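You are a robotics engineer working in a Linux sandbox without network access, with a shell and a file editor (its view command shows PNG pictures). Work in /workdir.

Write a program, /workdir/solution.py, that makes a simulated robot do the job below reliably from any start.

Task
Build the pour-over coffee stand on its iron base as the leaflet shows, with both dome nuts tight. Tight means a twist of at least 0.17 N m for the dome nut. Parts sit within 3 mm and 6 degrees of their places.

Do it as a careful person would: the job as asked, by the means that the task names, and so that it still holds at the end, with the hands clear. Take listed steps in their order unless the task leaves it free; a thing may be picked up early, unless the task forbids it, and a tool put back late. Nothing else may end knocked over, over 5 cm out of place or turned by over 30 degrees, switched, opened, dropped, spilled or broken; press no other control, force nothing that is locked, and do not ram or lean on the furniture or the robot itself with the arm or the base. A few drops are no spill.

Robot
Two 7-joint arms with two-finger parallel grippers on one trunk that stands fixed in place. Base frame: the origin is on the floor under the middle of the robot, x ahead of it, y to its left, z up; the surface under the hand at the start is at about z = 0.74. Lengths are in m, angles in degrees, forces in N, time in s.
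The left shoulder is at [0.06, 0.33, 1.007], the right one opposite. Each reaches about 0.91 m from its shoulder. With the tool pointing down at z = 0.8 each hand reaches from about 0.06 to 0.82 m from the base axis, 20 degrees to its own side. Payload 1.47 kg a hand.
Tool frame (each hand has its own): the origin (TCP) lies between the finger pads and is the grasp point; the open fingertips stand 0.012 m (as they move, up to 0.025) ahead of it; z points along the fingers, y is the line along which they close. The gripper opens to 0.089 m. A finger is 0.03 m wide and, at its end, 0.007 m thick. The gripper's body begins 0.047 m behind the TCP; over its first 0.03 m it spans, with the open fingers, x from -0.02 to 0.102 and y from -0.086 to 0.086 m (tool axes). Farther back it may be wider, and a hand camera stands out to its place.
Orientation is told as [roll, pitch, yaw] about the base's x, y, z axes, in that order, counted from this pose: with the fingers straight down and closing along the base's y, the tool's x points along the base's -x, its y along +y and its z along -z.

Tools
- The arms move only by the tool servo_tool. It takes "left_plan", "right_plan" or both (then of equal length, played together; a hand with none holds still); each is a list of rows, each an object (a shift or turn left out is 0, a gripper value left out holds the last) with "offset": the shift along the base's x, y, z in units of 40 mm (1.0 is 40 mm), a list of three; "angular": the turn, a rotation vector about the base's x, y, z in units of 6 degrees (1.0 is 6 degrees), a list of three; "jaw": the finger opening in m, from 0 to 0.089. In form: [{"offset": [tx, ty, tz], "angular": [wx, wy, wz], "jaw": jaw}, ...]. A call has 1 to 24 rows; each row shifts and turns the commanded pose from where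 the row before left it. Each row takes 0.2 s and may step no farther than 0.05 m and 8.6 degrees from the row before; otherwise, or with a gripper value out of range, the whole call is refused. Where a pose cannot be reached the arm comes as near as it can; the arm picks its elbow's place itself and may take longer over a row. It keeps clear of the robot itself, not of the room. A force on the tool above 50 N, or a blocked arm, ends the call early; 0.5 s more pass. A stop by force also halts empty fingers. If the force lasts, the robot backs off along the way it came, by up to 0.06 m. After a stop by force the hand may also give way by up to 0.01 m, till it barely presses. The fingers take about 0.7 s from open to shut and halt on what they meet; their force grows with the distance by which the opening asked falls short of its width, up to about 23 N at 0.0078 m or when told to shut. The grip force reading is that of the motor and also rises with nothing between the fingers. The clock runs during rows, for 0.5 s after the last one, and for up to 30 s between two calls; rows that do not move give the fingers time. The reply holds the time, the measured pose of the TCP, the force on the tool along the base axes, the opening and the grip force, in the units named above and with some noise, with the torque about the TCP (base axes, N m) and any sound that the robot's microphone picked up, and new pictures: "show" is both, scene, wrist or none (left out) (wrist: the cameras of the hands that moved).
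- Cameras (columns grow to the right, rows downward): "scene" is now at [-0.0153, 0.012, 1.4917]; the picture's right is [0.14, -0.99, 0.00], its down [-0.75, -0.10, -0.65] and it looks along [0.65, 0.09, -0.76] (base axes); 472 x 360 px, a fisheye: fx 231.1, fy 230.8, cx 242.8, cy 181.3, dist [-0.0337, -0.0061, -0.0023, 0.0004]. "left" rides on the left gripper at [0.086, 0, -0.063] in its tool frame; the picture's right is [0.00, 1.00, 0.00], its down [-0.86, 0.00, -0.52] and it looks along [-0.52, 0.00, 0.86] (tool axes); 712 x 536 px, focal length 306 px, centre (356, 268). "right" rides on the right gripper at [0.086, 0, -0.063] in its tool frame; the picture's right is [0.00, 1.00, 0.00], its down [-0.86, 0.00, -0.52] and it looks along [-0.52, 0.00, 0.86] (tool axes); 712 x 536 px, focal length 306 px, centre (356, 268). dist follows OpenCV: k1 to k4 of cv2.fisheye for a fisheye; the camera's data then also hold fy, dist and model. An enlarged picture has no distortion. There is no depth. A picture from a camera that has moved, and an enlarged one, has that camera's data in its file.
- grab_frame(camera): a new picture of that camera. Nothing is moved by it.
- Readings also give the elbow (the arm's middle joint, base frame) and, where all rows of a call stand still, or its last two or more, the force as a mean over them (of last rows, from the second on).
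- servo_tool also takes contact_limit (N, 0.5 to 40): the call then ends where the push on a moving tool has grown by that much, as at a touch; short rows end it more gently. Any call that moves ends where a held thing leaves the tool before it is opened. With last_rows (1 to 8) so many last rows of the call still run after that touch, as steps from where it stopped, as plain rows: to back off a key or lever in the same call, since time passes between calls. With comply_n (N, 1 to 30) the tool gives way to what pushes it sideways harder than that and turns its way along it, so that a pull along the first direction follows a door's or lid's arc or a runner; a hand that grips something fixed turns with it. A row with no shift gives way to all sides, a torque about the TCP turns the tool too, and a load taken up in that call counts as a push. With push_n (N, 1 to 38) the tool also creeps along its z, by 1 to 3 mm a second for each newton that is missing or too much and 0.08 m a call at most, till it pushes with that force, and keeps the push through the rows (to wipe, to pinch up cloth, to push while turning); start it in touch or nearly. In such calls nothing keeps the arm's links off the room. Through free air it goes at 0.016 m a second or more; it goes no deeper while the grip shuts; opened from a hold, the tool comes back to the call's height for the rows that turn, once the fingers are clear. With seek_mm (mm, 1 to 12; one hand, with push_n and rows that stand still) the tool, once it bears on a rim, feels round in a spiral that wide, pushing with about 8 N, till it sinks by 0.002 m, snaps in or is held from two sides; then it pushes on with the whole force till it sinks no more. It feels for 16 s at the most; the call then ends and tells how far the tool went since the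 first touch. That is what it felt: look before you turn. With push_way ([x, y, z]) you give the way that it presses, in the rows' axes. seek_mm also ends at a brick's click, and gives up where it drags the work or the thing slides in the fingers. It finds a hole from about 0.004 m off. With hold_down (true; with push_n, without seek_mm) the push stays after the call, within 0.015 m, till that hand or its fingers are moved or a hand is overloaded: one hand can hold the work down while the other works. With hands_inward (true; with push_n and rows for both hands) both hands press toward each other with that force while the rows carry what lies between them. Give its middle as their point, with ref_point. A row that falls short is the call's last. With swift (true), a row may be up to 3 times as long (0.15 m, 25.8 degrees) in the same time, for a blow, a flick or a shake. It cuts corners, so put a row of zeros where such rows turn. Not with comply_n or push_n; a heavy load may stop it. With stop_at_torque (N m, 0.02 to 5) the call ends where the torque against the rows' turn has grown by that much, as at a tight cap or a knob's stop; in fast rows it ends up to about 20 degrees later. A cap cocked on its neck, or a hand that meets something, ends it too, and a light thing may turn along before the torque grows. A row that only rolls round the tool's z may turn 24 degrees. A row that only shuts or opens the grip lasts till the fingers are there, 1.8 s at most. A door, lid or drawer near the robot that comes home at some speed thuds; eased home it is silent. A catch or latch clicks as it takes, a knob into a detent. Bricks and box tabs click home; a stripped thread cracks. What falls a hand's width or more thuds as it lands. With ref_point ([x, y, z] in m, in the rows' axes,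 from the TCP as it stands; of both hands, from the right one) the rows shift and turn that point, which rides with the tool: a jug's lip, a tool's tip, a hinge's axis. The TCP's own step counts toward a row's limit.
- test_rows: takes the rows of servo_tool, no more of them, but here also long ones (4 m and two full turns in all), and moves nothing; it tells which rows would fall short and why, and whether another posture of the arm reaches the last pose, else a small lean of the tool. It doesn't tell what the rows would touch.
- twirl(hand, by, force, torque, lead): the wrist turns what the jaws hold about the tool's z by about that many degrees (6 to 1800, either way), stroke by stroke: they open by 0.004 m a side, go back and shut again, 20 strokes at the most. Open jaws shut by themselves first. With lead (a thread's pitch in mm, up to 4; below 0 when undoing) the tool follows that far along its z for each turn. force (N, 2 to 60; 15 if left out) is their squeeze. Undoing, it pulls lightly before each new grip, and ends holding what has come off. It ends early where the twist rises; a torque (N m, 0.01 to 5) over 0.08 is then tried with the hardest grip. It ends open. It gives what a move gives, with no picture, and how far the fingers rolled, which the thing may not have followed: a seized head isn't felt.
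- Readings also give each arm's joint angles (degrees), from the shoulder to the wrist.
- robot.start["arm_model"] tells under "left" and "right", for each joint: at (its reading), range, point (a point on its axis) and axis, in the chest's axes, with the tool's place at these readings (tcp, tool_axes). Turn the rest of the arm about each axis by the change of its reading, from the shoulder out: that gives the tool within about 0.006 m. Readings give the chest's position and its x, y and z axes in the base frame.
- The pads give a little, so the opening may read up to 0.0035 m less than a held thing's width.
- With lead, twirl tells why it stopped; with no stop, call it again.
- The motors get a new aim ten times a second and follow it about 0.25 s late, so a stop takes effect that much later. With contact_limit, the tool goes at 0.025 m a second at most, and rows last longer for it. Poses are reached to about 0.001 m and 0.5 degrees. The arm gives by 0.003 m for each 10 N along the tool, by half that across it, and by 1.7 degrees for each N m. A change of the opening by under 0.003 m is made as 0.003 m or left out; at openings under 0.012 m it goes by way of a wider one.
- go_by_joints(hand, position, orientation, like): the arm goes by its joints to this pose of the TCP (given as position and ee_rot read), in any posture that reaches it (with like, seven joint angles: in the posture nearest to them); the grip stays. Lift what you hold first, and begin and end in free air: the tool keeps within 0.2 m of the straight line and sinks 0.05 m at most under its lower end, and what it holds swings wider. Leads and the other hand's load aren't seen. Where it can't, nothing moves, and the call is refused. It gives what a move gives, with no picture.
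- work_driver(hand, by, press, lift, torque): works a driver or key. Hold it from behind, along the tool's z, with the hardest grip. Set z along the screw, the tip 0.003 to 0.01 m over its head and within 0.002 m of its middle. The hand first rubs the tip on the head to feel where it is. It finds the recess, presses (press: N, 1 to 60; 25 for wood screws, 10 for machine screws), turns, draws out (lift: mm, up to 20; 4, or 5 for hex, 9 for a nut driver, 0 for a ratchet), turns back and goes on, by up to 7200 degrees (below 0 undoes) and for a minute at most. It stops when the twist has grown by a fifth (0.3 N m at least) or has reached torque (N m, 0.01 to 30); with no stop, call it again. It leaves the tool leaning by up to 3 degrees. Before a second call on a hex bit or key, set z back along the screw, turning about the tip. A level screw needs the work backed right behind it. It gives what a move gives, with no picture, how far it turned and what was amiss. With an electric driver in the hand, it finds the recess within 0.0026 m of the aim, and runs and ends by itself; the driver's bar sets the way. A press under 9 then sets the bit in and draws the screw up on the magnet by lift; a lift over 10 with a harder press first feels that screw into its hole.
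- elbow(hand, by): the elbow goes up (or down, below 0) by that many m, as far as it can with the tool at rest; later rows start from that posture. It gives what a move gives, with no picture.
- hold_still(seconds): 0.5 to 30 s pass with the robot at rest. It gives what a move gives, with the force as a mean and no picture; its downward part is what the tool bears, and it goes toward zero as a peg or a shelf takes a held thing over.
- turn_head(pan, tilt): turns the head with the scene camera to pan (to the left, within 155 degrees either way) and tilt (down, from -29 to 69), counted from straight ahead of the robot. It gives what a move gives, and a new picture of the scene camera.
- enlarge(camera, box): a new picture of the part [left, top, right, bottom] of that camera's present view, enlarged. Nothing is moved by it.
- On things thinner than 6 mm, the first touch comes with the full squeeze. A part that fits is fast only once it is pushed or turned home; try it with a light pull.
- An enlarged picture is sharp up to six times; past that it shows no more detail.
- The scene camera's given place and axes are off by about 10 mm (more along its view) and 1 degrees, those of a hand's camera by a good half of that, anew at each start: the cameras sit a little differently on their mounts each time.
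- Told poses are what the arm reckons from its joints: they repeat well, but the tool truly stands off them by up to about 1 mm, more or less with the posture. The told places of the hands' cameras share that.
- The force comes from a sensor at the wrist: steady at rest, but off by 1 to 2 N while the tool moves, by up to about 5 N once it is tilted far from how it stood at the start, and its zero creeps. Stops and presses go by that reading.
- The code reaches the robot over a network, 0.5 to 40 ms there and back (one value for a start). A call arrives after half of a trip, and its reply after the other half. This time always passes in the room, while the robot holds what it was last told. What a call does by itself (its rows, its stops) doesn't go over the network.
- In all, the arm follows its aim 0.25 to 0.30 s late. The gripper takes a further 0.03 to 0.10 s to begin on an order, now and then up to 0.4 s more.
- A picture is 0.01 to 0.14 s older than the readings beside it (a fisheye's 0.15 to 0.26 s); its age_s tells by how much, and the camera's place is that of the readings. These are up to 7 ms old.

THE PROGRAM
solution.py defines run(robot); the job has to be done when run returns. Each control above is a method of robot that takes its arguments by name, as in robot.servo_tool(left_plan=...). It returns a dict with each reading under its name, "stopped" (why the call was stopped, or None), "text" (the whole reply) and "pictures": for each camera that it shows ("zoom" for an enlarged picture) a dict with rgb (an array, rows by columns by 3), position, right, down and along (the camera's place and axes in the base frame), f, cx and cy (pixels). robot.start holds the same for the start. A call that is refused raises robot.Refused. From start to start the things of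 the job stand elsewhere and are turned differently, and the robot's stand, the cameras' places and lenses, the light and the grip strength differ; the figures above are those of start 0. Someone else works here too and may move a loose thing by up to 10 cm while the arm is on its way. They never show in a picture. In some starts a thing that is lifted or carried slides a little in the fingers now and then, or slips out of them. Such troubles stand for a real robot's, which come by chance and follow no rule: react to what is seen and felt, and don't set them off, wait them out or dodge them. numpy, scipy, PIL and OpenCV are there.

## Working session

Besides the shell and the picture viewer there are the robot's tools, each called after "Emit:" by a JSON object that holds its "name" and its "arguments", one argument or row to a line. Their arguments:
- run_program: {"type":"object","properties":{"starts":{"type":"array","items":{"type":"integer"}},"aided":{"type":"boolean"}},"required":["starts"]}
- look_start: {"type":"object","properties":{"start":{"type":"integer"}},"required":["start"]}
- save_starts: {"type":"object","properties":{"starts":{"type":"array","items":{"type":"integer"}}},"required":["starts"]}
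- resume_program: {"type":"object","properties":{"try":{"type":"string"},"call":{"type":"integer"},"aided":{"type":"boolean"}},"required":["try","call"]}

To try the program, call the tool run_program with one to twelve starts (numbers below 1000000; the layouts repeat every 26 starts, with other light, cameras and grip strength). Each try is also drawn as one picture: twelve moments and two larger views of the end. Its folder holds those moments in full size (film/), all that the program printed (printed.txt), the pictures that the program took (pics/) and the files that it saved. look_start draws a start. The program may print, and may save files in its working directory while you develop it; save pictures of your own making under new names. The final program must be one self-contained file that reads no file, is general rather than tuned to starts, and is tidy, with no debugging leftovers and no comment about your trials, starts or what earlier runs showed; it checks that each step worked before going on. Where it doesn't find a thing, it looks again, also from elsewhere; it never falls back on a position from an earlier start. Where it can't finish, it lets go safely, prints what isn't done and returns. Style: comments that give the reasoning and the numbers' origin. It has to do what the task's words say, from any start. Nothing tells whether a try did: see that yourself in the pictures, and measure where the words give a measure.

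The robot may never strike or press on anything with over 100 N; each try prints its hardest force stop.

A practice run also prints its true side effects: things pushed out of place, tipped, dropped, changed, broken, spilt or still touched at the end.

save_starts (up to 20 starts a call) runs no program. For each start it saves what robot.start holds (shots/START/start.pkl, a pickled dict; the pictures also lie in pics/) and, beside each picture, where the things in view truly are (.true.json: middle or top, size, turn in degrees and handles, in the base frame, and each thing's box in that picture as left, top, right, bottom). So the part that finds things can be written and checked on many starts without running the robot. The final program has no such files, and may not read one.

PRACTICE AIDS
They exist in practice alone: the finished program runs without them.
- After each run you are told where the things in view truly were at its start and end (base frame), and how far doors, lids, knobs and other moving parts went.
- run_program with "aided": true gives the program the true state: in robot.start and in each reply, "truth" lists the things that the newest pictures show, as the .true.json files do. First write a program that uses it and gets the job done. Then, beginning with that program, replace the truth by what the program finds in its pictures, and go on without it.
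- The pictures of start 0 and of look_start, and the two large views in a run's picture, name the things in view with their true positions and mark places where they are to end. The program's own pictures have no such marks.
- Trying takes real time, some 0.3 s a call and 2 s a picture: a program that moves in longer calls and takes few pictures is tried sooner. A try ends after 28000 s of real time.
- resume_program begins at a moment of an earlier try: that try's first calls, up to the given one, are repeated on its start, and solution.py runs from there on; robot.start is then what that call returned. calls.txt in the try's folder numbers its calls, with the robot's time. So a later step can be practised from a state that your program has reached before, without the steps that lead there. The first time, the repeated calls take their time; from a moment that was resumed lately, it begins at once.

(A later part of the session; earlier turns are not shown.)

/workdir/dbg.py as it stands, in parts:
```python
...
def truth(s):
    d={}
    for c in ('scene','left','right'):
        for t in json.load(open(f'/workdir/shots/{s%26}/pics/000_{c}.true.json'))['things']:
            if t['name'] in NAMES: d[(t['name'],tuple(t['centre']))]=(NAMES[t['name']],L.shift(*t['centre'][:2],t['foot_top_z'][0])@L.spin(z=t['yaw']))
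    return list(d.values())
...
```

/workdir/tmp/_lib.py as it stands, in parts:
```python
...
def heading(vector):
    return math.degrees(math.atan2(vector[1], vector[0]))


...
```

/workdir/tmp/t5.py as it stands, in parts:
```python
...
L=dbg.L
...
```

```bash
cd /workdir && cat src/e_find.py src/f_plan.py
```

```text
# ---------------------------------------------------------------- finding the parts

class Thing:
    """A part and where it was last seen."""

    def __init__(self, kind, pose):
        self.kind, self.shape, self.pose = kind, SHAPES[kind], pose

    def bodies(self, pose=None):
        pose = self.pose if pose is None else pose
        return [apply(pose, piece.corners) for piece in self.shape if piece.solid]

    def corners(self, pose=None):
        return np.vstack(self.bodies(pose))

    def gap(self, points, least=20 * MM):
        """The distance from the points to the part, if under least; below 0 inside it."""
        points = apply(inverse(self.pose), points)
        for low, high, planes in facets(self.kind):
            near = points[((points > low - least) & (points < high + least)).all(1)]
            least = (near @ planes[:, :3].T + planes[:, 3]).max(1).min(initial=least)
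        return least

    def covers(self, place):
        """Whether the place (x, y) lies within the part's outline, seen from above."""
        return any(outside(cv2.convexHull(np.float32(body[:, :2]))[:, 0], np.array([place]))[0] < 5 * MM
                   for body in self.bodies())


# For each kind, in the order of the search: how many there are, the foot's height over the table
# where it is laid out, the cue, heights (mm) and size of the patch that gives it away, how far
# that patch may lie from its middle, the turn after which it looks the same, and the least
# support that a true sighting has.
Kind = namedtuple('Kind', 'count foot cue heights size slack period support')
KINDS = {
    'base': Kind(1, 0, DARK, (14,), 170 * MM, 60 * MM, 180, 0.55),
    'dripper': Kind(1, 0, GREEN, (62,), 80 * MM, 24 * MM, 0, 0.5),
    'filter': Kind(1, 0, DARK, (60,), 80 * MM, 24 * MM, 0, 0.45),
    'bridge': Kind(1, 14 * MM, BRASS, (20,), 70 * MM, 50 * MM, 180, 0.5),
    'post': Kind(2, 8 * MM, WALNUT, (60, 85, 110), 22 * MM, 6 * MM, 90, 0.45),
    'beaker': Kind(1, 0, GLASS, (5, 30), 55 * MM, 36 * MM, 0, 0.45),
    'nut': Kind(2, 0, BRASS, (12,), 24 * MM, 10 * MM, 0, 0.6),
}
TABLE_AREA = (0.26, 0.88, -0.42, 0.48)  # as far as the hands reach


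def sightings(kind, views, table, area, others):
    """Fits of upright things of this kind in the area, apart from the others; the surest first."""
    facts, shape, found = KINDS[kind], SHAPES[kind], []
    yaws = np.arange(0, facts.period, 15 if kind == 'post' else 6) if facts.period else [0]
    seeds = blobs(views, facts.cue, table + MM * np.array(facts.heights), facts.size, area)
    seeds = [seed for seed in seeds if not any(other.covers(seed) for other in others)]
    for x, y in seeds[:4 if facts.period == 180 else 8]:
        guesses = [shift(x, y, table + facts.foot) @ spin(z=yaw) for yaw in yaws]
        near = [view for view in views if is_free(view.free, view.project(guesses[0][None, None, :3, 3]))]
        near = sorted(near, key=lambda view: apart(view.pose, guesses[0]))[:5]
        if near:
            _, pose = scan(shape, guesses, near, facts.slack, max(2 * MM, facts.slack / 14))[0]
            found.append(fit(shape, pose, near, spans=(4, 3, 2, 1.2, 0.7, 0.5)))
    distinct, taken = [], list(others)
    for seen in sorted(found, key=lambda seen: -seen.support):
        if seen.count > 25 and not any(other.covers(seen.pose[:2, 3]) for other in taken):
            distinct.append(seen)
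            taken.append(Thing(kind, seen.pose))
    return distinct


def own_area(views, table, base):
    """This job's part of the table: from the base out to the tape, the table's edge and the leaflet.

    Parts of other jobs lie beyond them, and one of these looks just like a dome nut.
    """
    x, y, colour = level_map(views, [table], TABLE_AREA)
    foreign, (base_x, base_y) = abs(colour @ BRASS) > 0.15, base.pose[:2, 3]
    sides = y[0, foreign.mean(0) > 0.75]
    backs = x[foreign[:, abs(y[0] - base_y) < 0.1].mean(1) > 0.6, 0]
    return (TABLE_AREA[0], min(backs[backs > base_x + 0.1], default=TABLE_AREA[1]),
            max(sides[sides < base_y - 0.1], default=TABLE_AREA[2]),
            min(sides[sides > base_y + 0.1], default=TABLE_AREA[3]))


# Where the left hand looks from (x, y, z, yaw, tilt); the right one mirrors it. The turns about
# two axes make the camera's place on the hand measurable, and together the views cover the table.
SURVEY = ((0.52, 0.08, 1.00, -180, 0), (0.62, 0.22, 0.98, -165, 0), (0.62, 0.06, 0.98, -90, 0),
          (0.62, 0.16, 0.98, 0, 0), (0.73, 0.02, 0.98, 0, 35), (0.72, 0.22, 0.98, 0, 35),
          (0.52, 0.14, 1.02, 0, 25))
PARK = (0.42, 0.40, 1.05, 0, 0)
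# If something is not found, the hands look again from places that are shifted by this much.
NUDGES = ((0, 0, 0), (-0.07, 0.06, 0.04), (-0.12, -0.04, 0.02))


def station(arm, place, nudge=NUDGES[0]):
    x, y, z = np.add(place[:3], nudge)
    return hand(x, arm.sign * y, z, arm.sign * place[3], place[4])


def refine_mount(arm, views):
    """Shift the camera's place so that the finger pads appear where they are."""
    shape = [solid(corners, DARK) for corners in finger_blocks(arm.opening, ((14.3, 1.5, 1.2, 38),))]
    shape += [solid(corners) for corners in finger_blocks(arm.opening + 3 * MM, ((18, 30, -1, 90),))]
    offsets = []
    for view in views:
        bare = copy.copy(view)
        bare.free = np.ones_like(view.free)
        seen = fit(shape, view.tool, [bare], (2, 2, 2, 0.01, 0.01, 0.01), spans=(2, 1.2, 0.8))
        if seen.support > 0.5:
            offsets.append(view.pose[:3, :3].T @ (view.tool - seen.pose)[:3, 3])
    if len(offsets) >= 3:
        arm.eye = arm.eye @ shift(*np.median(offsets, axis=0))


def survey(arm, nudge):
    """Look the table over, and calibrate the hand's camera from the pictures."""
    views = []
    for place in SURVEY:
        arm.swing(station(arm, place, nudge))
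        arm.settle()
        views.append(arm.look())
    arm.swing(station(arm, PARK))
    correction = calibrate(views)
    if correction is None:
        raise Trouble(f'the {arm.side} camera shows too little to be calibrated')
    arm.eye = arm.eye @ correction
    for view in views:
        view.mount(arm.eye)
    refine_mount(arm, views)
    for view in views:
        view.mount(arm.eye)
    return views



# ---------------------------------------------------------------- choosing grips and ways

def pinch(radius, height, slope, depth):
    """Both ways to take a cone's wall: along the wall, with the tips this deep under the rim."""
    rim = shift(0, radius, height) @ spin(x=-slope) @ shift(z=tip_ahead(0) - depth)
    return [rim @ hand(0, 0, 0, yaw) for yaw in (0, 180)]


# For each kind: the tool's possible poses in the part's frame, the opening to come with, the
# least and greatest opening read when it is held, and the lift that takes it out of its place.
Grip = namedtuple('Grip', 'tools opening widths lift')
GRIPS = {
    # Tilted by 35 degrees, the camera looks straight down past the post into the socket.
    'post': Grip([hand(0, 0, 100 * MM, tilt=35)], 40 * MM, (12 * MM, 18 * MM), 40 * MM),
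    # The tilt keeps the knuckles behind the posts, between which the beaker goes.
    'beaker': Grip([hand(0, 0, 75 * MM, tilt=tilt) for tilt in (35, 45, 15)], 82 * MM, (55 * MM, 63 * MM), 30 * MM),
    # Across the ring, with the tips 4 mm under it.
    'bridge': Grip([hand(0, 0, tip_ahead(70 * MM) - 4 * MM, tilt=tilt) for tilt in (0, 12)],
                   OPEN, (65 * MM, 72 * MM), 30 * MM),
    # In line with the tool, to be twirled; the tips stay 2.5 mm over the table and the bridge.
    'nut': Grip([hand(0, 0, tip_ahead(24 * MM) + 2.5 * MM)], 40 * MM, (20 * MM, 26 * MM), 30 * MM),
    # Both cones are wider than the jaws. The filter ends only 13 mm above the dripper's rim.
    'dripper': Grip(pinch(43 * MM, 66 * MM, 20, 22 * MM), 28 * MM, (1.5 * MM, 9 * MM), 30 * MM),
    'filter': Grip(pinch(44.5 * MM, 64.8 * MM, 21, 9 * MM), 24 * MM, (1 * MM, 9 * MM), 30 * MM),
}
AMPLE = 10 * MM  # more room or reach than this makes a grip no better
BACK = shift(z=-25 * MM)  # the fingers come and go along their own line for this far


def clearance(poses, points, things):
    """How near points that ride with the tool come to the things, over these tool poses."""
    return min(thing.gap(apply(pose, points)) for pose in poses for thing in things)


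def best_turn(arm, kind, tool, pose, things):
    """(merit, turn about the part's axis) for the best way to hold a part that stands at the pose.

    The merit is the tightest of the margins: to other things, of the reach, of the wrist's range.
    """
    options = []
    for yaw in np.arange(0, 360, KINDS[kind].period or 15):
        low = pose @ spin(z=yaw) @ tool
        high = shift(z=GRIPS[kind].lift) @ low
        wrist = abs(wrap(heading(low[:3, 0]) - arm.bearing(low)))
        reach = min(arm.spare_reach(low), arm.spare_reach(high))
        merit = min(reach / 2, (135 - wrist) * 0.3 * MM, AMPLE)
        if merit > -AMPLE:
            merit = min(merit, clearance([low, low @ BACK, high], hand_points(GRIPS[kind].opening), things) - 2 * MM)
        options.append((merit - wrist * 0.01 * MM + min(reach, 0.1) / 100, yaw))
    return max(options)


Plan = namedtuple('Plan', 'merit arm tool pick_turn put_turn')


def holds(arms, kind, pose, things):
    """The best turn for each arm and tool pose."""
    return {(arm, rank): best_turn(arm, kind, tool, pose, things)
            for arm in arms for rank, tool in enumerate(GRIPS[kind].tools)}


def best_plan(kind, at_start, at_end):
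    """The arm and grip that do best both where a part stands and where it is to go."""
    plans = []
    for (arm, rank), (first, pick_turn) in at_start.items():
        second, put_turn = at_end[arm, rank]
        merit = min(first, second) + (first + second) / 10 - rank * 0.5 * MM
        plans.append(Plan(merit, arm, GRIPS[kind].tools[rank], pick_turn, put_turn))
    return max(plans, key=lambda plan: plan.merit)


def free_spots(arms, near, area, table, things):
    """Poses on the bare table within reach of these arms, the roomiest and nearest first."""
    spots = []
    for x, y in itertools.product(np.arange(0.36, area[1], 0.03), np.arange(area[2], area[3], 0.03)):
        spot = shift(x, y, table)
        room = min(thing.gap(np.array([[x, y, table + 5 * MM], [x, y, table + 60 * MM]]), 0.09) for thing in things)
        reach = min(arm.spare_reach(spot @ hand(0, 0, 0.06)) for arm in arms)
        spots.append((min(room, reach + 0.06) - 0.05 * apart(spot, near), spot))
    return [spot for _, spot in sorted(spots, key=lambda pair: -pair[0])[:8]]


def way_across(arm, goal, points, things):
    """The level part of the way to the goal: as low as leaves 12 mm to everything in between."""
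    for height in np.arange(max(arm.aim[2, 3], goal[2, 3]), 1.2, 0.01):
        start, end = (shift(z=height - pose[2, 3]) @ pose for pose in (arm.aim, goal))
        count = 2 + int(apart(start, end) / 0.02 + np.linalg.norm(turn_between(start, end)) / 15)
        poses = [arm.leaned(pose) for pose in [start] + arm.line(end, count, start)]
        if clearance(poses, points, things) > 12 * MM:
            return poses
    raise Trouble('there is no free way')
```

```bash
cd /workdir && cat src/g_job.py
```

```text
# ---------------------------------------------------------------- the job

class Seat(namedtuple('Seat', 'kind host offset depth')):
    """Where a part goes: its pose on the host, and how far above that the two can first touch."""

    def pose(self):
        return self.host.pose @ self.offset


HIGH = 1.02  # a hand at this height passes over the finished stand (0.94) with its camera
NEAR = (20, 20, 2, 0.01, 0.01, 10)
# In the tool frame: between flat pads a part can slide along x and z and turn about y.
IN_HAND = (10, 0.7, 10, 0.4, 10, 0.4)
IN_SEAT = (1, 1, 10, 3, 3, 3)
# The reach of a foot that goes into a hole, from its middle toward the diagonal.
FOOT = {'post': 11.3 * MM, 'beaker': 30 * MM, 'dripper': 24.5 * MM}


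class Job:
    def __init__(self, robot):
        self.arms = [Arm(robot, side) for side in ('left', 'right')]
        self.parts, self.fixtures, self.stand = [], [], []
        self.area = TABLE_AREA
        self.held = self.grip = None  # the part in the fingers, and its pose in the tool frame

    def of_kind(self, kind):
        return [part for part in self.parts if part.kind == kind]

    def loose(self):
        return [part for part in self.parts if part not in self.stand]

    def others(self, *things):
        return [thing for thing in self.parts + self.fixtures if thing not in things]

    # ------------------------------------------------------------ finding everything

    def look_round(self):
        """Survey the table with both hands, from other places too if need be."""
        right = self.arms[1]
        right.swing(station(right, PARK))
        for nudge in NUDGES:
            try:
                return self.find_parts([survey(arm, nudge) for arm in self.arms])
            except Trouble as trouble:
                print(f'Looking round: {trouble}.')
        raise Trouble('the parts were not all found')

    def find_parts(self, own_views):
        views, table = own_views[0] + own_views[1], self.arm.table
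        parts, area = [], TABLE_AREA
        for kind, facts in KINDS.items():
            found = sightings(kind, views, table, area, parts)[:facts.count]
            if sum(seen.support > facts.support for seen in found) < facts.count:
                raise Trouble(f'a {kind} is missing')
            parts += [Thing(kind, seen.pose) for seen in found]
            if kind == 'base':
                base = parts[0]
                area = own_area(views, table, base)
                # Each arm is off in height by its own millimetre or two.
                for arm, own in zip(self.arms, own_views):
                    arm.table = fit(base.shape, base.pose, own, UPRIGHT).pose[2, 3]
        self.parts, self.stand, self.area = parts, [base], area
        a, b = [post.pose[:3, 3] for post in self.of_kind('post')]
        _, back, low, high = area
        self.fixtures = [
            Thing('holder', shift(*(a + b)[:2] / 2, table) @ spin(z=heading(a - b))),
            Thing('rest', shift(z=-KINDS['bridge'].foot) @ self.of_kind('bridge')[0].pose),
            Thing('leaflet', shift(back, 0, table)),
            Thing('neighbour', shift(0.6, low, table) @ spin(z=-90)),
            Thing('neighbour', shift(0.6, high, table) @ spin(z=90))]

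    def look_again(self):
        """Find the base and all loose parts anew; go on looking from elsewhere while one is missing."""
        views, missing = [], [self.stand[0]] + self.loose()
        for nudge, arm in itertools.product(NUDGES, sorted(self.arms, key=lambda arm: arm is not self.arm)):
            self.use(arm)
            for place in SURVEY[2:]:
                self.fly(station(arm, place, nudge))
                arm.settle()
                views.append(arm.look())
            for part in list(missing):
                seen = self.see(part, views, NEAR if part in self.stand else LOOSE, 8 * MM)
                if seen.support > KINDS[part.kind].support and seen.count > 60:
                    self.update(part, seen.pose)
                    missing.remove(part)
            for part in list(missing):
                others = [other for other in self.parts if other not in missing]
                found = sightings(part.kind, views, arm.table, self.area, others)
                if found and found[0].support > KINDS[part.kind].support:
                    D('FOUND', part.kind, _fmt(found[0].pose), round(found[0].support, 2), 'was', _fmt(part.pose))
                    self.update(part, found[0].pose)
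                    missing.remove(part)
            if not missing:
                return
        raise Lost(f'the {missing[0].kind} is nowhere to be seen')

    # ------------------------------------------------------------ moving about

    def use(self, arm):
        """Work with this arm from now on; the other one makes way."""
        if arm is not self.arm:
            self.fly(station(self.arm, PARK))
            for thing in self.others():
                thing.pose = shift(z=arm.table - self.arm.table) @ thing.pose
            self.arm = arm

    def fly(self, goal):
        """Take the empty hand over everything to a high pose, with the arm in a fresh posture."""
        arm = self.arm
        if arm.aim[2, 3] < HIGH - MM:
            arm.go(arm.leaned(shift(z=HIGH - arm.aim[2, 3]) @ arm.aim), rest=0)
        arm.swing(arm.leaned(shift(z=max(0, HIGH - goal[2, 3])) @ goal, 15 * MM))

    def travel(self, goal):
        """Carry the held part up, across and down, in separate calls so that no corner is cut."""
        arm = self.arm
        points = np.vstack([hand_points(GRIPS[self.held.kind].opening), filled(self.held.bodies(self.grip))])
        across = way_across(arm, goal, points, self.others(self.held))
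        if across[0][2, 3] > arm.aim[2, 3] + MM:
            arm.go(across[0], rest=0)
        arm.go(*across[1:], rest=0)
        arm.go(arm.leaned(goal))

    def clear_of(self, part, tool):
        """The tool pose drawn back and raised till the whole hand is 15 mm over the part."""
        lowest = apply(tool @ BACK, hand_points(GRIPS[part.kind].opening))[:, 2].min()
        return self.arm.leaned(shift(z=max(0, part.corners()[:, 2].max() + 15 * MM - lowest)) @ tool @ BACK)

    # ------------------------------------------------------------ measuring

    def unhidden(self, thing, views):
        """The views without the parts that stand in front of the thing."""
        middle, clear = thing.corners().mean(0), []
        for view in views:
            eye = view.pose[:3, 3]
            bodies = [body for other in self.parts if other not in (thing, self.held) for body in other.bodies()
                      if np.linalg.norm(body.mean(0) - eye) < np.linalg.norm(middle - eye)
                      and body[:, 2].max() > thing.pose[2, 3] + 10 * MM]
            if self.held not in (None, thing):
                bodies += self.held.bodies(view.tool @ self.grip)
            clear.append(view.hiding(bodies))
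        return clear

    def see(self, thing, views, freedom=NEAR, slack=4 * MM):
        """Fit a standing thing near where it is expected."""
        views = self.unhidden(thing, views)
        _, pose = scan(thing.shape, [thing.pose], views, slack, MM)[0]
        return fit(thing.shape, pose, views, freedom)

    def locate(self, thing, views):
        """Bring a standing thing's pose up to date."""
        seen = self.see(thing, views)
        if seen.support < 0.4:
            raise Trouble(f'the {thing.kind} is not where it was')
        self.update(thing, seen.pose)

    def update(self, thing, pose):
        """What has been built moves as one."""
        change = pose @ inverse(thing.pose)
        for moved in self.stand if thing in self.stand else [thing]:
            moved.pose = change @ moved.pose

    def expect(self, parts, view):
        """Make sure that no part is gone from a place which the view shows well."""
        for part in parts:
            seen = self.see(part, [view])
            if seen.count > 60 and seen.support < 0.35:
                raise Trouble(f'the {part.kind} is not where it was')

    def measure_grip(self, views, background=()):
        """See how the held part sits in the fingers, leaving out bodies behind it that would mislead."""
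        part, tool = self.held, views[0].tool
        if not self.holding():
            raise Trouble(f'the {part.kind} is no longer in the fingers')
        views = [view.hiding(background) for view in views]
        # The bridge's ring can also roll between the pads.
        freedom = IN_HAND[:5] + (5,) if part.kind == 'bridge' else IN_HAND
        seen = fit(part.shape, tool @ self.grip, views, freedom, frame=tool)
        if seen.support < 0.75:
            guesses = [tool @ spin(y=angle) @ self.grip for angle in range(-24, 25, 2)]
            for _, guess in scan(part.shape, guesses, views, 10 * MM, MM, tool[:3, ::2].T)[:3]:
                other = fit(part.shape, guess, views, freedom, frame=tool)
                if other.support > seen.support + 0.1 and other.count > 0.5 * seen.count:
                    seen = other
        if seen.support < 0.4:
            raise Trouble(f'the {part.kind} is not seen clearly in the fingers')
        D('  GRIP', np.round((inverse(tool) @ seen.pose @ inverse(self.grip))[:3, 3] * 1e3, 1), np.round(turn_between(self.grip, inverse(tool) @ seen.pose), 1))
        part.pose, self.grip = seen.pose, inverse(tool) @ seen.pose

    def inspect(self):
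        """Look at the stand slantwise from the robot's side, where heights and leans show."""
        arm, base = self.arm, self.stand[0]
        self.fly(shift(*base.pose[:2, 3]) @ hand(-0.09, 0, HIGH, -170 * arm.sign))
        arm.set_jaw(OPEN)
        return arm.look()

    def sits(self, part, views):
        """Whether the part is seen in the pose that it is taken to have, well within 3 mm and 6 degrees."""
        seen = fit(part.shape, part.pose, self.unhidden(part, views), IN_SEAT)
        off = inverse(part.pose) @ seen.pose
        D('  SITS', part.kind, round(seen.support, 2), seen.count, _fmt(off))
        return seen.support > 0.4 and np.linalg.norm(off[:3, 3]) < 3 * MM and lean(off) < 5

    # ------------------------------------------------------------ taking and setting down

    def take(self, part, plan, wary):
        """Pick a part up. If wary, see first that no loose part has been moved."""
        arm, grip = plan.arm, GRIPS[part.kind]
        self.use(arm)
        part.pose = part.pose @ spin(z=plan.pick_turn)
        self.fly(self.clear_of(part, part.pose @ plan.tool))
        if wary:
            arm.settle()
            self.expect(self.loose(), arm.look())
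        arm.go(self.clear_of(part, part.pose @ plan.tool), jaw=grip.opening)
        self.locate(part, [arm.look(), arm.look(part.corners())])
        tool = part.pose @ plan.tool
        arm.go(self.clear_of(part, tool), rest=0)
        if arm.feel(tool @ BACK, 5 * MM) or arm.feel(tool, 5 * MM):
            raise Trouble(f'the fingers met something on their way to the {part.kind}')
        seen = self.see(part, [arm.look()])
        if seen.support < 0.35 or apart(seen.pose, part.pose) > 4 * MM:
            raise Trouble(f'the {part.kind} is not between the fingers')
        arm.set_jaw(0)
        self.held, self.grip = part, inverse(arm.pose) @ part.pose
        if not self.holding():
            width, self.held = arm.opening, None
            arm.set_jaw(grip.opening)
            raise Trouble(f'the fingers closed to {width / MM:.0f} mm on the {part.kind}')
        arm.go(arm.leaned(shift(z=grip.lift) @ arm.aim), step=0.01)

    def holding(self):
        if self.held is None:
            return False
        low, high = GRIPS[self.held.kind].widths
        return low < self.arm.opening < high

    def tool_for(self, pose, plan):
        """The tool pose that brings the held part to the pose, turned about as planned."""
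        period = KINDS[self.held.kind].period
        turn = heading((spin(z=plan.put_turn) @ plan.tool @ self.grip)[:3, 0])
        turn -= wrap(turn, period) if period else 0
        return pose @ spin(z=turn) @ inverse(self.grip)

    def edge_in(self, seated, depth):
        """Start the held part's foot into its hole edge first. Returns whether it met the rim.

        A socket leaves 0.35 mm a side, less than the arm's error, and a foot that is dragged over
        the rim turns the part in the fingers. Leaned so that one side is 5.5 mm lower, the foot
        dips into the hole from 2.5 mm aside, is moved till it bears on the wall, and is set upright.
        """
        arm, reach = self.arm, FOOT[self.held.kind]
        edge = self.grip @ shift(reach / math.sqrt(2), reach / math.sqrt(2))
        slant = math.degrees(math.asin(5.5 * MM / (2 * reach))) / math.sqrt(2)

        def tool(share, aside, height):
            return (shift(z=height) @ seated @ edge @ shift(aside, aside)
                    @ spin(-share * slant, share * slant) @ inverse(edge))

        arm.go(tool(1, -2.5 * MM, depth + 12 * MM), step=0.01, rest=0)
        if not arm.feel(tool(1, -2.5 * MM, depth - 14 * MM), 1.2 * MM, 3):
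            return False
        dip = (arm.pose @ edge - seated @ edge)[2, 3] + 0.8 * MM
        D('  dip', round((dip - depth) * 1e3, 1))
        arm.follow([tool(1, -2.5 * MM, dip), tool(1, 2 * MM, dip)], 1.5 * MM, rest=1)
        arm.follow([tool(share, 2 * MM, dip) for share in (0.8, 0.6, 0.4, 0.2, 0)])
        if not arm.feel(tool(0, 1.5 * MM, dip - 4 * MM), 1.5 * MM, 6):
            arm.follow([tool(0, 0, dip - 4 * MM)], rest=0)
        return True

    def put(self, seat, plan):
        """Bring the held part into its seat, by sight and then by feel."""
        arm, part = self.arm, self.held

        def goal(height):
            return arm.leaned(shift(z=height) @ self.tool_for(seat.pose(), plan))

        def still_to_go():
            return (arm.pose @ self.grip - seat.pose())[2, 3]

        # From a little behind, the camera sees the seat beside the part's foot.
        behind = shift(*-25 * MM * spin(z=heading(goal(0)[:3, 0]))[:3, 0])
        self.travel(behind @ goal(seat.depth + 15 * MM))
        for attempt in range(5):
            views = [arm.look()]
            if part.kind in ('post', 'nut'):
                views.append(arm.look(np.vstack([apply(seat.pose(), block(15, 15, 0, 25)),
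                                                 apply(arm.pose @ self.grip, block(15, 15, 0, 20))])))
            self.measure_grip(views, [apply(seat.pose(), block(13, 13, 0, 24))] if part.kind == 'post' else [])
            self.locate(seat.host, views)
            arm.go(goal(seat.depth + 15 * MM), step=0.01, rest=0)
            if part.kind == 'post' or (attempt and part.kind in FOOT):
                started = self.edge_in(goal(0), seat.depth)
            else:
                started = True
            touched = started and arm.feel(shift(z=-10 * MM - still_to_go()) @ arm.aim, 1.5 * MM)
            D('  left', started, touched, round(still_to_go() * 1e3, 2), np.round((arm.pose - goal(0))[:2, 3] * 1e3, 2))
            # A nut starts on its thread 8 mm up; one that has missed stands on the stud's tip.
            if touched and still_to_go() < (10 * MM if part.kind == 'nut' else min(0.65 * seat.depth, 7 * MM)):
                return
            arm.go(arm.leaned(shift(z=seat.depth + 15 * MM - still_to_go()) @ arm.aim), step=0.01, rest=0)
            arm.go(arm.leaned(behind @ goal(seat.depth + 15 * MM)), step=0.01)
        raise Trouble(f'the {part.kind} does not go into its place')

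    def set_aside(self, spot, plan):
        """Stand the held part on the table."""
        arm = self.arm
        self.travel(shift(z=25 * MM) @ self.tool_for(spot, plan))
        self.measure_grip([arm.look()])
        arm.go(shift(z=15 * MM) @ self.tool_for(spot, plan), step=0.01)
        arm.feel(shift(z=-10 * MM) @ self.tool_for(spot, plan), 1.5 * MM, 3)
        self.release()

    def screw(self):
        """Run the nut down its M6 thread (1 mm a turn, six turns) and tighten it.

        0.25 N m is asked for, since the wrist's torque reading is off by a few hundredths.
        """
        for _ in range(6):
            stopped = self.arm.twirl(by=1800, lead=1.0, torque=0.25)
            if stopped and 'torque asked for' in stopped:
                return
        self.held = None
        raise Trouble('the nut does not come tight')

    def release(self):
        arm, part = self.arm, self.held
        part.pose, self.held = arm.pose @ self.grip, None
        arm.set_jaw(min(GRIPS[part.kind].opening, arm.opening + 14 * MM))
        clear = self.clear_of(part, arm.aim)
        arm.go(arm.leaned(arm.aim @ BACK), step=0.01, rest=0)
        arm.go(clear, rest=0)

    # ------------------------------------------------------------ the steps

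    def fetch(self, seat, wary):
        """Take a part for the seat, by way of a free spot if no one hand can do it all."""
        kind = seat.kind
        parts = [part for part in self.loose() if part.kind == kind]
        at_part = {part: holds(self.arms, kind, part.pose, self.others(part)) for part in parts}
        at_seat = holds(self.arms, kind, seat.pose(), self.others(seat.host))
        part = max(parts, key=lambda part: best_plan(kind, at_part[part], at_seat).merit)
        plan = best_plan(kind, at_part[part], at_seat)
        if plan.merit < 2 * MM:
            relays = []
            for other in parts:
                things = self.others(other)
                for spot in free_spots(self.arms, other.pose, self.area, self.arm.table, things):
                    at_spot = holds(self.arms, kind, spot, things)
                    legs = best_plan(kind, at_part[other], at_spot), best_plan(kind, at_spot, at_seat)
                    relays.append((min(leg.merit for leg in legs), other, spot, legs))
            merit, other, spot, legs = max(relays, key=lambda relay: relay[0])
            if merit > plan.merit + 1.5 * MM:
                D('PLAN relay', kind, legs[0].arm.side, round(legs[0].merit * 1e3, 1), _fmt(spot))
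                part, plan, table = other, legs[1], self.arm.table
                self.take(part, legs[0], wary)
                self.set_aside(shift(z=self.arm.table - table) @ spot, legs[0])
                part.pose = shift(*part.pose[:2, 3], self.arm.table)
        D('PLAN', kind, plan.arm.side, round(plan.merit * 1e3, 1), plan.pick_turn, plan.put_turn, _fmt(part.pose))
        if plan.merit < -4 * MM:
            raise Trouble(f'no hand can get at the {kind} and its place')
        self.take(part, plan, wary)
        return part, plan

    def free_hand(self):
        """After a mishap, stand a part that is still held on a free spot, or just draw back."""
        arm = self.arm
        if self.holding():
            part, tool = self.held, inverse(self.grip)
            things = self.others(part)
            spot = free_spots([arm], arm.pose, self.area, arm.table, things)[0]
            _, turn = best_turn(arm, part.kind, tool, spot, things)
            self.set_aside(spot, Plan(0, arm, tool, 0, turn))
        else:
            self.held = None
            arm.follow([arm.leaned(arm.aim @ BACK)], step=0.01, rest=0)

    def fit_part(self, seat):
        """One of the leaflet's steps, with a few fresh starts after a mishap."""
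        for attempt in range(6):
            try:
                if attempt:
                    self.free_hand()
                    self.look_again()
                part, plan = self.fetch(seat, wary=not attempt)
                self.put(seat, plan)
                if part.kind == 'nut':
                    self.screw()
                self.release()
                view = self.inspect()
                self.locate(self.stand[0], [view])
                part.pose = seat.pose() @ spin(z=heading((inverse(seat.pose()) @ part.pose)[:3, 0]))
                if not self.sits(part, [view, self.arm.look(part.corners())]) and False:
                    raise Trouble(f'the {part.kind} does not sit in its place')
                self.stand.append(part)
                return part
            except Trouble as trouble:
                print(f'Fitting the {seat.kind}: {trouble}.')
                D('TROUBLE', trouble)
                if isinstance(trouble, Lost):
                    break
        raise Trouble(f'the {seat.kind} could not be fitted')

    def far_first(self, seats):
        """Seats for a pair of parts, so ordered that the second part is not carried past the first."""
        source = next(part for part in self.loose() if part.kind == seats[0].kind)
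        return sorted(seats, key=lambda seat: -apart(seat.pose(), source.pose))

    def build(self):
        """The leaflet's steps in their order. The heights are those of the parts' shapes."""
        base, ends = self.stand[0], (SOCKET_X, -SOCKET_X)
        for seat in self.far_first([Seat('post', base, shift(x, 0, PLATE_TOP), SOCKET_TOP - PLATE_TOP) for x in ends]):
            self.fit_part(seat)
        self.fit_part(Seat('beaker', base, shift(z=PLATE_TOP), 6 * MM))
        bridge = self.fit_part(Seat('bridge', base, shift(z=PLATE_TOP + POST_WOOD), POST_TOP - POST_WOOD))
        for seat in self.far_first([Seat('nut', bridge, shift(x, 0, BRIDGE_THICK), 12 * MM) for x in ends]):
            self.fit_part(seat)
        dripper = self.fit_part(Seat('dripper', bridge, shift(z=-4 * MM), 12 * MM))
        self.fit_part(Seat('filter', dripper, shift(z=16 * MM), 50 * MM))
        view = self.arm.look()
        for part in self.stand:
            self.sits(part, [view])
        self.fly(station(self.arm, PARK))


def run(robot):
    job = Job(robot)
    job.look_round()
    job.build()
```

```bash
cd /workdir && cat src/z_dev.py dbg.py tmp/quick.py; ls runs tmp
```

```text
# ================= DEV TAIL (not part of the program) =================
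import sys,pickle,traceback,time as _time
_log=None; _n=[0]; _shots=[]; _truth={}
def D(*a): print(*a,file=_log); _log.flush()
def _fmt(T): return '(%.1f %.1f %.1f) yaw %.1f lean %.1f'%(*(T[:3,3]*1e3),heading(T[:3,0]),lean(T))
_fit=fit
def fit(shape,guess,views,*a,**k):
    r=_fit(shape,guess,views,*a,**k)
    who=sys._getframe(1).f_code.co_name
    if who not in('sightings','refine_mount','<listcomp>') and _log:
        name=next((n for n,s in SHAPES.items() if s is shape),'?'); _n[0]+=1
        D('  fit#%d %s/%s %s v%s sup %.2f n %d moved %s'%(_n[0],sys._getframe(2).f_code.co_name,who,name,[getattr(v,'id',-1) for v in views],r.support,r.count,np.round((r.pose-guess)[:3,3]*1e3,1)),_fmt(r.pose))
        _fits.append((_n[0],name,shape if name=='?' else None,guess,[getattr(v,'id',-1) for v in views],a,dict(k,free=[np.packbits(v.free) for v in views] if len(views)<4 else None),r.pose))
    return r
_fits=[]
_look=Arm.look
def _lk(self,*a,**k):
    v=_look(self,*a,**k); v.id=len(_shots); _shots.append((self.side,v)); return v
Arm.look=_lk
class _Spy:
    def __init__(s,r): s.r=r; s.start=r.start; s.Refused=r.Refused; s.n=0
    def __getattr__(s,name):
        def f(**k):
            r=getattr(s.r,name)(**k); s.n+=1
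            for t in r.get('truth',[]) or []: _truth.setdefault(t['name'],t)
            if name in('grab_frame','enlarge'): return r
            side='left' if 'left_plan' in k or k.get('hand')=='left' else 'right'
            opt={a:b for a,b in k.items() if not a.endswith('_plan') and a not in('position','orientation','like','hand')}
            if side+'_position' in r:
                known=('time:','left_','right_','chest','head pan','left joints allow','right joints allow')
                extra=[l for l in r['text'].split('\n') if not l.startswith(known)]
                fr=sys._getframe(1); names=[]
                while fr and len(names)<3:
                    if fr.f_code.co_name not in('servo','follow','go'): names.append(fr.f_code.co_name)
                    fr=fr.f_back
                D('%d t%.0f %s %s %s'%(s.n,r['time'],side[0].upper(),'<'.join(names[:2]),opt or ''),np.round(np.array(r[side+'_position'])*1e3,1).tolist(),'F',r[side+'_ft_force'],'T',r[side+'_ft_torque'],'jaw %.1f/%.0f'%(r[side+'_grip_width']*1e3,r[side+'_grip_force']),'q',[int(q) for q in r[side+'_joint angles']],'STOP '+str(r['stopped']).replace('the force on the tool changed by as much as was asked; the commanded pose now lies on the row\'s line, as far along as the tool got','TOUCH') if r['stopped'] else '',[e for e in extra if e!=r['stopped']] or '')
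            else: D(s.n,name,r['text'])
            return r
        return f
def _save():
    out=[]
    for side,v in _shots:
        out.append(dict(side=side,png=cv2.imencode('.jpg',v.rgb[...,::-1],[cv2.IMWRITE_JPEG_QUALITY,97,cv2.IMWRITE_JPEG_SAMPLING_FACTOR,cv2.IMWRITE_JPEG_SAMPLING_FACTOR_444])[1],pose=v.pose,f=v.f,centre=v.centre,tool=v.tool,opening=v.opening))
    pickle.dump(dict(states=_states,views=out,fits=[(n,name,None if sh is None else [tuple(p) for p in sh],g,ids,a,k,T) for n,name,sh,g,ids,a,k,T in _fits]),open('data.pkl','wb'))
_states=[]; _spy=[None]; _fp=Job.fit_part
def _dump(job):
    th=job.parts+job.fixtures
    return dict(call=_spy[0].n,things=[(t.kind,t.pose.tolist()) for t in th],np=len(job.parts),stand=[th.index(t) for t in job.stand],area=[float(a) for a in job.area],arm=job.arms.index(job.arm),
      arms=[dict(told_eye=a.told_eye.tolist(),table=float(a.table),eye=a.eye.tolist(),aim=a.aim.tolist()) for a in job.arms])
def _fit_part(self,seat):
    if _skip: return _skip.pop(0)
    _states.append(_dump(self)); D('STEP',len(self.stand),seat.kind,'call',_spy[0].n,'real %.0f'%(_time.time()-_t0)); return _fp(self,seat)
Job.fit_part=_fit_part; _skip=[]; _t0=_time.time()
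def _restore(robot,st):
    P=robot.start.setdefault('pictures',{})
    for s_ in('left','right'): P.setdefault(s_,dict(position=[0,0,0],right=[1,0,0],down=[0,1,0],along=[0,0,1]))
    job=Job(robot); th=[Thing(k,np.array(p)) for k,p in st['things']]
    job.parts,job.fixtures=th[:st['np']],th[st['np']:]; job.stand=[th[i] for i in st['stand']]; job.area=tuple(st['area']); job.arm=job.arms[st['arm']]
    for a,d in zip(job.arms,st['arms']): a.told_eye,a.table,a.eye,a.aim=np.array(d['told_eye']),d['table'],np.array(d['eye']),np.array(d['aim'])
    _skip[:]=job.stand[1:]; _spy[0].n=st['call']; ff=job.far_first
    def far_first(seats):
        done=[t for t in job.stand if t.kind==seats[0].kind]
        return sorted(seats,key=lambda s:apart(s.pose(),done[0].pose)) if done else ff(seats)
    job.far_first=far_first
    return job
_run=globals().get('run')
def run(robot):
    global _log
    _log=open('log.txt','w'); t=_time.time()
    _spy[0]=_Spy(robot)
    try: (globals().get('dev') or _run)(_spy[0])
    except Exception: D(traceback.format_exc()); print('CRASH',traceback.format_exc()[-200:])
    D('real',_time.time()-t); _save()
import numpy as np,cv2,pickle,json,glob,sys
from PIL import Image
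def lib(*parts):
    import types
    m=types.ModuleType('lib'); src=''.join(open(f).read() for f in sorted(glob.glob('/workdir/src/[a-y]_*.py')))
    open('/workdir/tmp/_lib.py','w').write(src); exec(compile(src,'/workdir/tmp/_lib.py','exec'),m.__dict__); return m
L=lib()
def overlay(view,items,cover=(),mask=True):
    im=view.rgb.copy()
    if mask:
        m=view.hiding(cover).free; e=cv2.morphologyEx(m,cv2.MORPH_GRADIENT,np.ones((2,2),np.uint8))>0; im[e]=(0,120,255)
    for shape,T in items:
        shape=L.SHAPES[shape] if isinstance(shape,str) else shape
        ln=L.outline(shape,T,view,view.hiding(cover).free,5)
        if not len(ln.points): continue
        sc=view.scale(ln.points); off,seen=L.nearest_edges(view,ln,np.maximum(0.0005*sc,2.))
        ok=seen&(abs(off)<1.5*np.hypot(0.7,0.0002*sc))
        for u,o in zip(view.project(ln.points),ok): cv2.circle(im,tuple(((u-0.5)*8).astype(int)),7,(0,255,0) if o else (255,0,255),-1,cv2.LINE_AA,3)
    return im
def sheet(ims,out,cols=2,scale=1):
    ims=list(ims)
    while len(ims)%cols: ims.append(ims[0]*0)
    a=np.vstack([np.hstack(ims[i:i+cols]) for i in range(0,len(ims),cols)])
    if scale!=1: a=cv2.resize(a,None,fx=scale,fy=scale,interpolation=cv2.INTER_AREA)
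    Image.fromarray(a).save(out)
def oldviews(run,start,hand):
    out=[]
    for p in pickle.load(open(f'runs/{run}_start{start}/shots.pkl','rb')):
        if p['hand']==hand:
            T=np.eye(4);T[:3,3],T[:3,:3]=p['pose']; out.append(L.View(p,None,T,p['jaw']))
    return out
NAMES={'iron stand base':'base','walnut post':'post','glass beaker':'beaker','brass bridge':'bridge','teal dripper':'dripper','mesh filter':'filter','dome nut':'nut'}
def truth(s):
    d={}
    for c in ('scene','left','right'):
        for t in json.load(open(f'/workdir/shots/{s%26}/pics/000_{c}.true.json'))['things']:
            if t['name'] in NAMES: d[(t['name'],tuple(t['centre']))]=(NAMES[t['name']],L.shift(*t['centre'][:2],t['foot_top_z'][0])@L.spin(z=t['yaw']))
    return list(d.values())
def fmt(T): return '(%.1f %.1f %.1f) yaw %.1f lean %.1f'%(*(T[:3,3]*1e3),L.heading(T[:3,0]),L.lean(T))
def load(run):
    d=pickle.load(open(glob.glob(f'/workdir/runs/{run}/data.pkl')[0],'rb')); V=[]
    for i,s in enumerate(d['views']):
        T=s['tool']; pic=dict(f=s['f'],cx=s['centre'][0],cy=s['centre'][1],rgb=cv2.imdecode(s['png'],1)[...,::-1].copy())
        V.append(Lazy(pic,np.linalg.inv(T)@s['pose'],s,i))
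    return Views(V),{f[0]:f for f in d['fits']}
class Lazy:
    def __init__(s,pic,M,d,i): s.a=(pic,M,d,i); s.v=None
    def get(s):
        if s.v is None:
            pic,M,d,i=s.a; s.v=L.View(pic,d['tool'],M,d['opening']); s.v.side=d['side']; s.v.id=i
        return s.v
class Views:
    def __init__(s,V): s.V=V
    def __len__(s): return len(s.V)
    def __getitem__(s,i): return [v.get() for v in s.V[i]] if isinstance(i,slice) else s.V[i].get()
def fitview(V,f,j):
    import copy
    v=copy.copy(V[f[4][j]]); fr=f[6].get('free')
    if fr is not None: v.free=np.unpackbits(fr[j])[:v.free.size].reshape(v.free.shape)
    return v
if __name__=='__main__':
    # dbg.py RUN scale cols items...   item: fN (fit N, all its views), fN:k (its k-th view) or vN (view)
    V,F=load(sys.argv[1]); ims=[]
    for it in sys.argv[4:]:
        if it[0]=='v': ims.append(V[int(it[1:])].rgb.copy()); cv2.putText(ims[-1],it,(5,20),0,0.7,(255,255,255),2)
        else:
            n,name,sh,g,ids,a,k,T=F[int(it[1:].split(':')[0])]
            ks=[int(it.split(':')[1])] if ':' in it else range(min(3,len(ids)))
            for j in ks:
                v=fitview(V,F[n],j)
                ims.append(overlay(v,[(name if sh is None else [L.Piece(*p) for p in sh],T)])); cv2.putText(ims[-1],it+' v%d'%ids[j],(5,20),0,0.7,(255,255,255),2)
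    sheet(ims,'/workdir/tmp/a.png',int(sys.argv[3]),float(sys.argv[2]))
Job.screw = lambda self: self.arm.twirl(by=150, lead=1.0, torque=0.25)
runs:
001_start0
003_start0
004_start0
004_start1
004_start2
005_start0
006_start11
006_start3
006_start4
006_start5
006_start6
006_start7
006_start9
007_start3
008_start3
009_start3
010_start3
010_start4
011_start4
012_start0
012_start1
012_start2
012_start5
013_start0

tmp:
_lib.py
_res.py
a.png
b.png
cal004.pkl
e1.py
e2.py
exp1.py
exp2.py
m1.py
m2.py
m3.py
m4.py
o1
o2
quick.py
t1.py
t2.py
t3.py
t4.py
t5.py
t6.py
t7.py
```

View /workdir/start0/pics/000_scene.png

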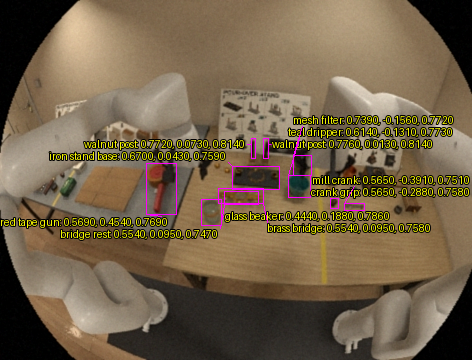

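```bash
cd /workdir && cat tmp/t5.py tmp/t6.py tmp/t7.py | head -120; python3 - <<'E'
import dbg
for s in range(13):
    print(s,' | '.join('%s %.3f %.3f %d'%(k[:4],T[0,3],T[1,3],dbg.L.heading(T[:3,0])) for k,T in sorted(dbg.truth(s),key=lambda t:t[0])))
E
```

```text
import dbg,numpy as np,cv2
L=dbg.L
V,F=dbg.load('012_start5'); ims=[]
f=F[16]; v=dbg.fitview(V,f,1); ims.append(dbg.overlay(v,[('post',f[3])],mask=False))
f=F[31]; v=dbg.fitview(V,f,1); ims.append(dbg.overlay(v,[('post',f[3])],mask=False))
f=F[13]; v=dbg.fitview(V,f,0)
for T in (f[3],f[7]):
    x=dbg.overlay(v,[('post',T)],mask=False); ims.append(cv2.resize(x[290:470,240:480],(712,536),interpolation=cv2.INTER_CUBIC))
dbg.sheet(ims,'tmp/a.png',2)
import sys,time; sys.path.insert(0,'.')
from dbg import *
V,F=load('007_start3'); MM=1e-3
nom=np.linalg.inv(L.GRIPS['post'].tools[0]); ims=[]
for n in (5,7,9,14,16,18,20,22):
    f=F[n]; vs=[V[i] for i in f[4]]; g=vs[0].tool@nom
    out=[]
    for fr in ((10,.7,10,.3,5,.3),(10,.7,.5,.3,5,.3)):
        r=L.fit(L.SHAPES['post'],g,vs,fr); d=np.linalg.inv(g)@r.pose
        out.append('%.2f %s %s'%(r.support,np.round(d[:3,3]*1e3,2),np.round(L.turn_between(np.eye(4),d),2)))
        if fr[2]==10 and n in(5,9,14): ims+=[cv2.resize(overlay(vs[0],[('post',r.pose)])[280:481,200:467],(712,536),interpolation=cv2.INTER_CUBIC),overlay(vs[1],[('post',r.pose)])]
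    print(n,' | '.join(out))
sheet(ims[0::2]+ims[1::2],'tmp/a.png',3,0.7)
import sys,time; sys.path.insert(0,'.')
from dbg import *
V,F=load('009_start3'); MM=1e-3; ims=[]
for n in (14,15,17,20,22):
    f=F[n]; vs=[fitview(V,f,j) for j in range(len(f[4]))]; g=f[3]
    r=L.fit(L.SHAPES[f[1]],g,vs,*f[5]); print(n,f[1],'%.2f'%r.support,r.count,fmt(r.pose),'was',fmt(f[7]))
    if n in(14,15): ims.append(cv2.resize(overlay(vs[0],[(f[1],r.pose)])[200:500,156:556],None,fx=2,fy=2,interpolation=cv2.INTER_CUBIC))
sheet(ims,'tmp/a.png',2)
0 base 0.670 0.043 -89 | beak 0.444 0.188 -141 | brid 0.554 0.095 -89 | drip 0.614 -0.131 18 | filt 0.739 -0.156 -85 | nut 0.717 0.225 173 | nut 0.694 0.175 -122 | post 0.772 0.073 -86 | post 0.776 0.013 -86
1 base 0.655 0.019 -92 | beak 0.381 0.058 95 | brid 0.500 0.012 -94 | drip 0.518 -0.166 23 | filt 0.699 -0.179 -160 | nut 0.613 0.211 82 | nut 0.494 0.133 -4 | post 0.763 0.113 -83 | post 0.771 0.053 -83
2 base 0.670 0.042 -88 | beak 0.402 0.164 -125 | brid 0.505 0.039 -92 | drip 0.508 -0.164 64 | filt 0.692 -0.145 -97 | nut 0.565 0.223 71 | nut 0.676 0.200 -177 | post 0.773 0.021 -95 | post 0.768 -0.039 -95
3 base 0.665 0.000 -89 | beak 0.578 0.195 95 | brid 0.515 -0.002 -57 | drip 0.450 -0.160 178 | filt 0.688 -0.184 -15 | nut 0.456 0.178 22 | nut 0.692 0.150 24 | post 0.776 0.130 -89 | post 0.777 0.070 -89
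4 base 0.651 0.101 -89 | beak 0.724 0.270 -31 | brid 0.527 0.071 -97 | drip 0.487 -0.107 -38 | filt 0.727 -0.075 66 | nut 0.572 0.278 -107 | nut 0.531 0.197 9 | post 0.760 0.152 -82 | post 0.769 0.092 -82
5 base 0.664 -0.065 -87 | beak 0.597 0.092 -122 | brid 0.546 -0.056 -85 | drip 0.452 -0.230 -58 | filt 0.619 -0.272 93 | nut 0.411 0.019 74 | nut 0.503 0.128 -66 | post 0.766 0.080 -92 | post 0.764 0.020 -92
6 base 0.665 -0.004 -84 | beak 0.351 0.043 45 | brid 0.521 -0.012 -92 | drip 0.580 -0.193 4 | filt 0.714 -0.225 -97 | nut 0.714 0.141 79 | nut 0.549 0.162 114 | post 0.773 0.049 -83 | post 0.780 -0.011 -83
7 base 0.663 0.022 -86 | beak 0.491 0.196 -43 | brid 0.553 0.031 -89 | drip 0.609 -0.163 -144 | filt 0.751 -0.197 -102 | nut 0.449 0.073 -108 | nut 0.393 0.169 -114 | post 0.763 0.017 -89 | post 0.763 -0.043 -89
8 base 0.646 0.031 -89 | beak 0.653 0.244 -29 | brid 0.513 0.083 -79 | drip 0.407 -0.095 -88 | filt 0.693 -0.171 -62 | nut 0.552 0.233 45 | nut 0.385 0.193 -63 | post 0.769 0.120 -91 | post 0.767 0.060 -91
9 base 0.667 0.114 -94 | beak 0.700 0.351 -79 | brid 0.515 0.138 -94 | drip 0.493 -0.055 125 | filt 0.714 -0.085 -112 | nut 0.633 0.253 -55 | nut 0.419 0.170 -53 | post 0.774 0.221 -91 | post 0.773 0.161 -91
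10 base 0.660 0.015 -89 | beak 0.727 0.248 79 | brid 0.519 0.035 -84 | drip 0.524 -0.198 175 | filt 0.749 -0.171 -87 | nut 0.583 0.177 -176 | nut 0.690 0.167 18 | post 0.758 0.128 -92 | post 0.756 0.068 -92
11 base 0.657 -0.051 86 | beak 0.705 0.121 126 | brid 0.536 -0.107 -82 | drip 0.526 -0.285 -166 | filt 0.722 -0.226 -104 | nut 0.443 -0.024 46 | nut 0.472 0.128 -29 | post 0.773 -0.002 -95 | post 0.768 -0.062 -95
12 base 0.675 0.021 -88 | beak 0.446 0.164 61 | brid 0.546 0.012 -96 | drip 0.502 -0.163 -132 | filt 0.709 -0.176 42 | nut 0.703 0.254 -118 | nut 0.569 0.165 -106 | post 0.776 0.101 -92 | post 0.774 0.041 -92
```

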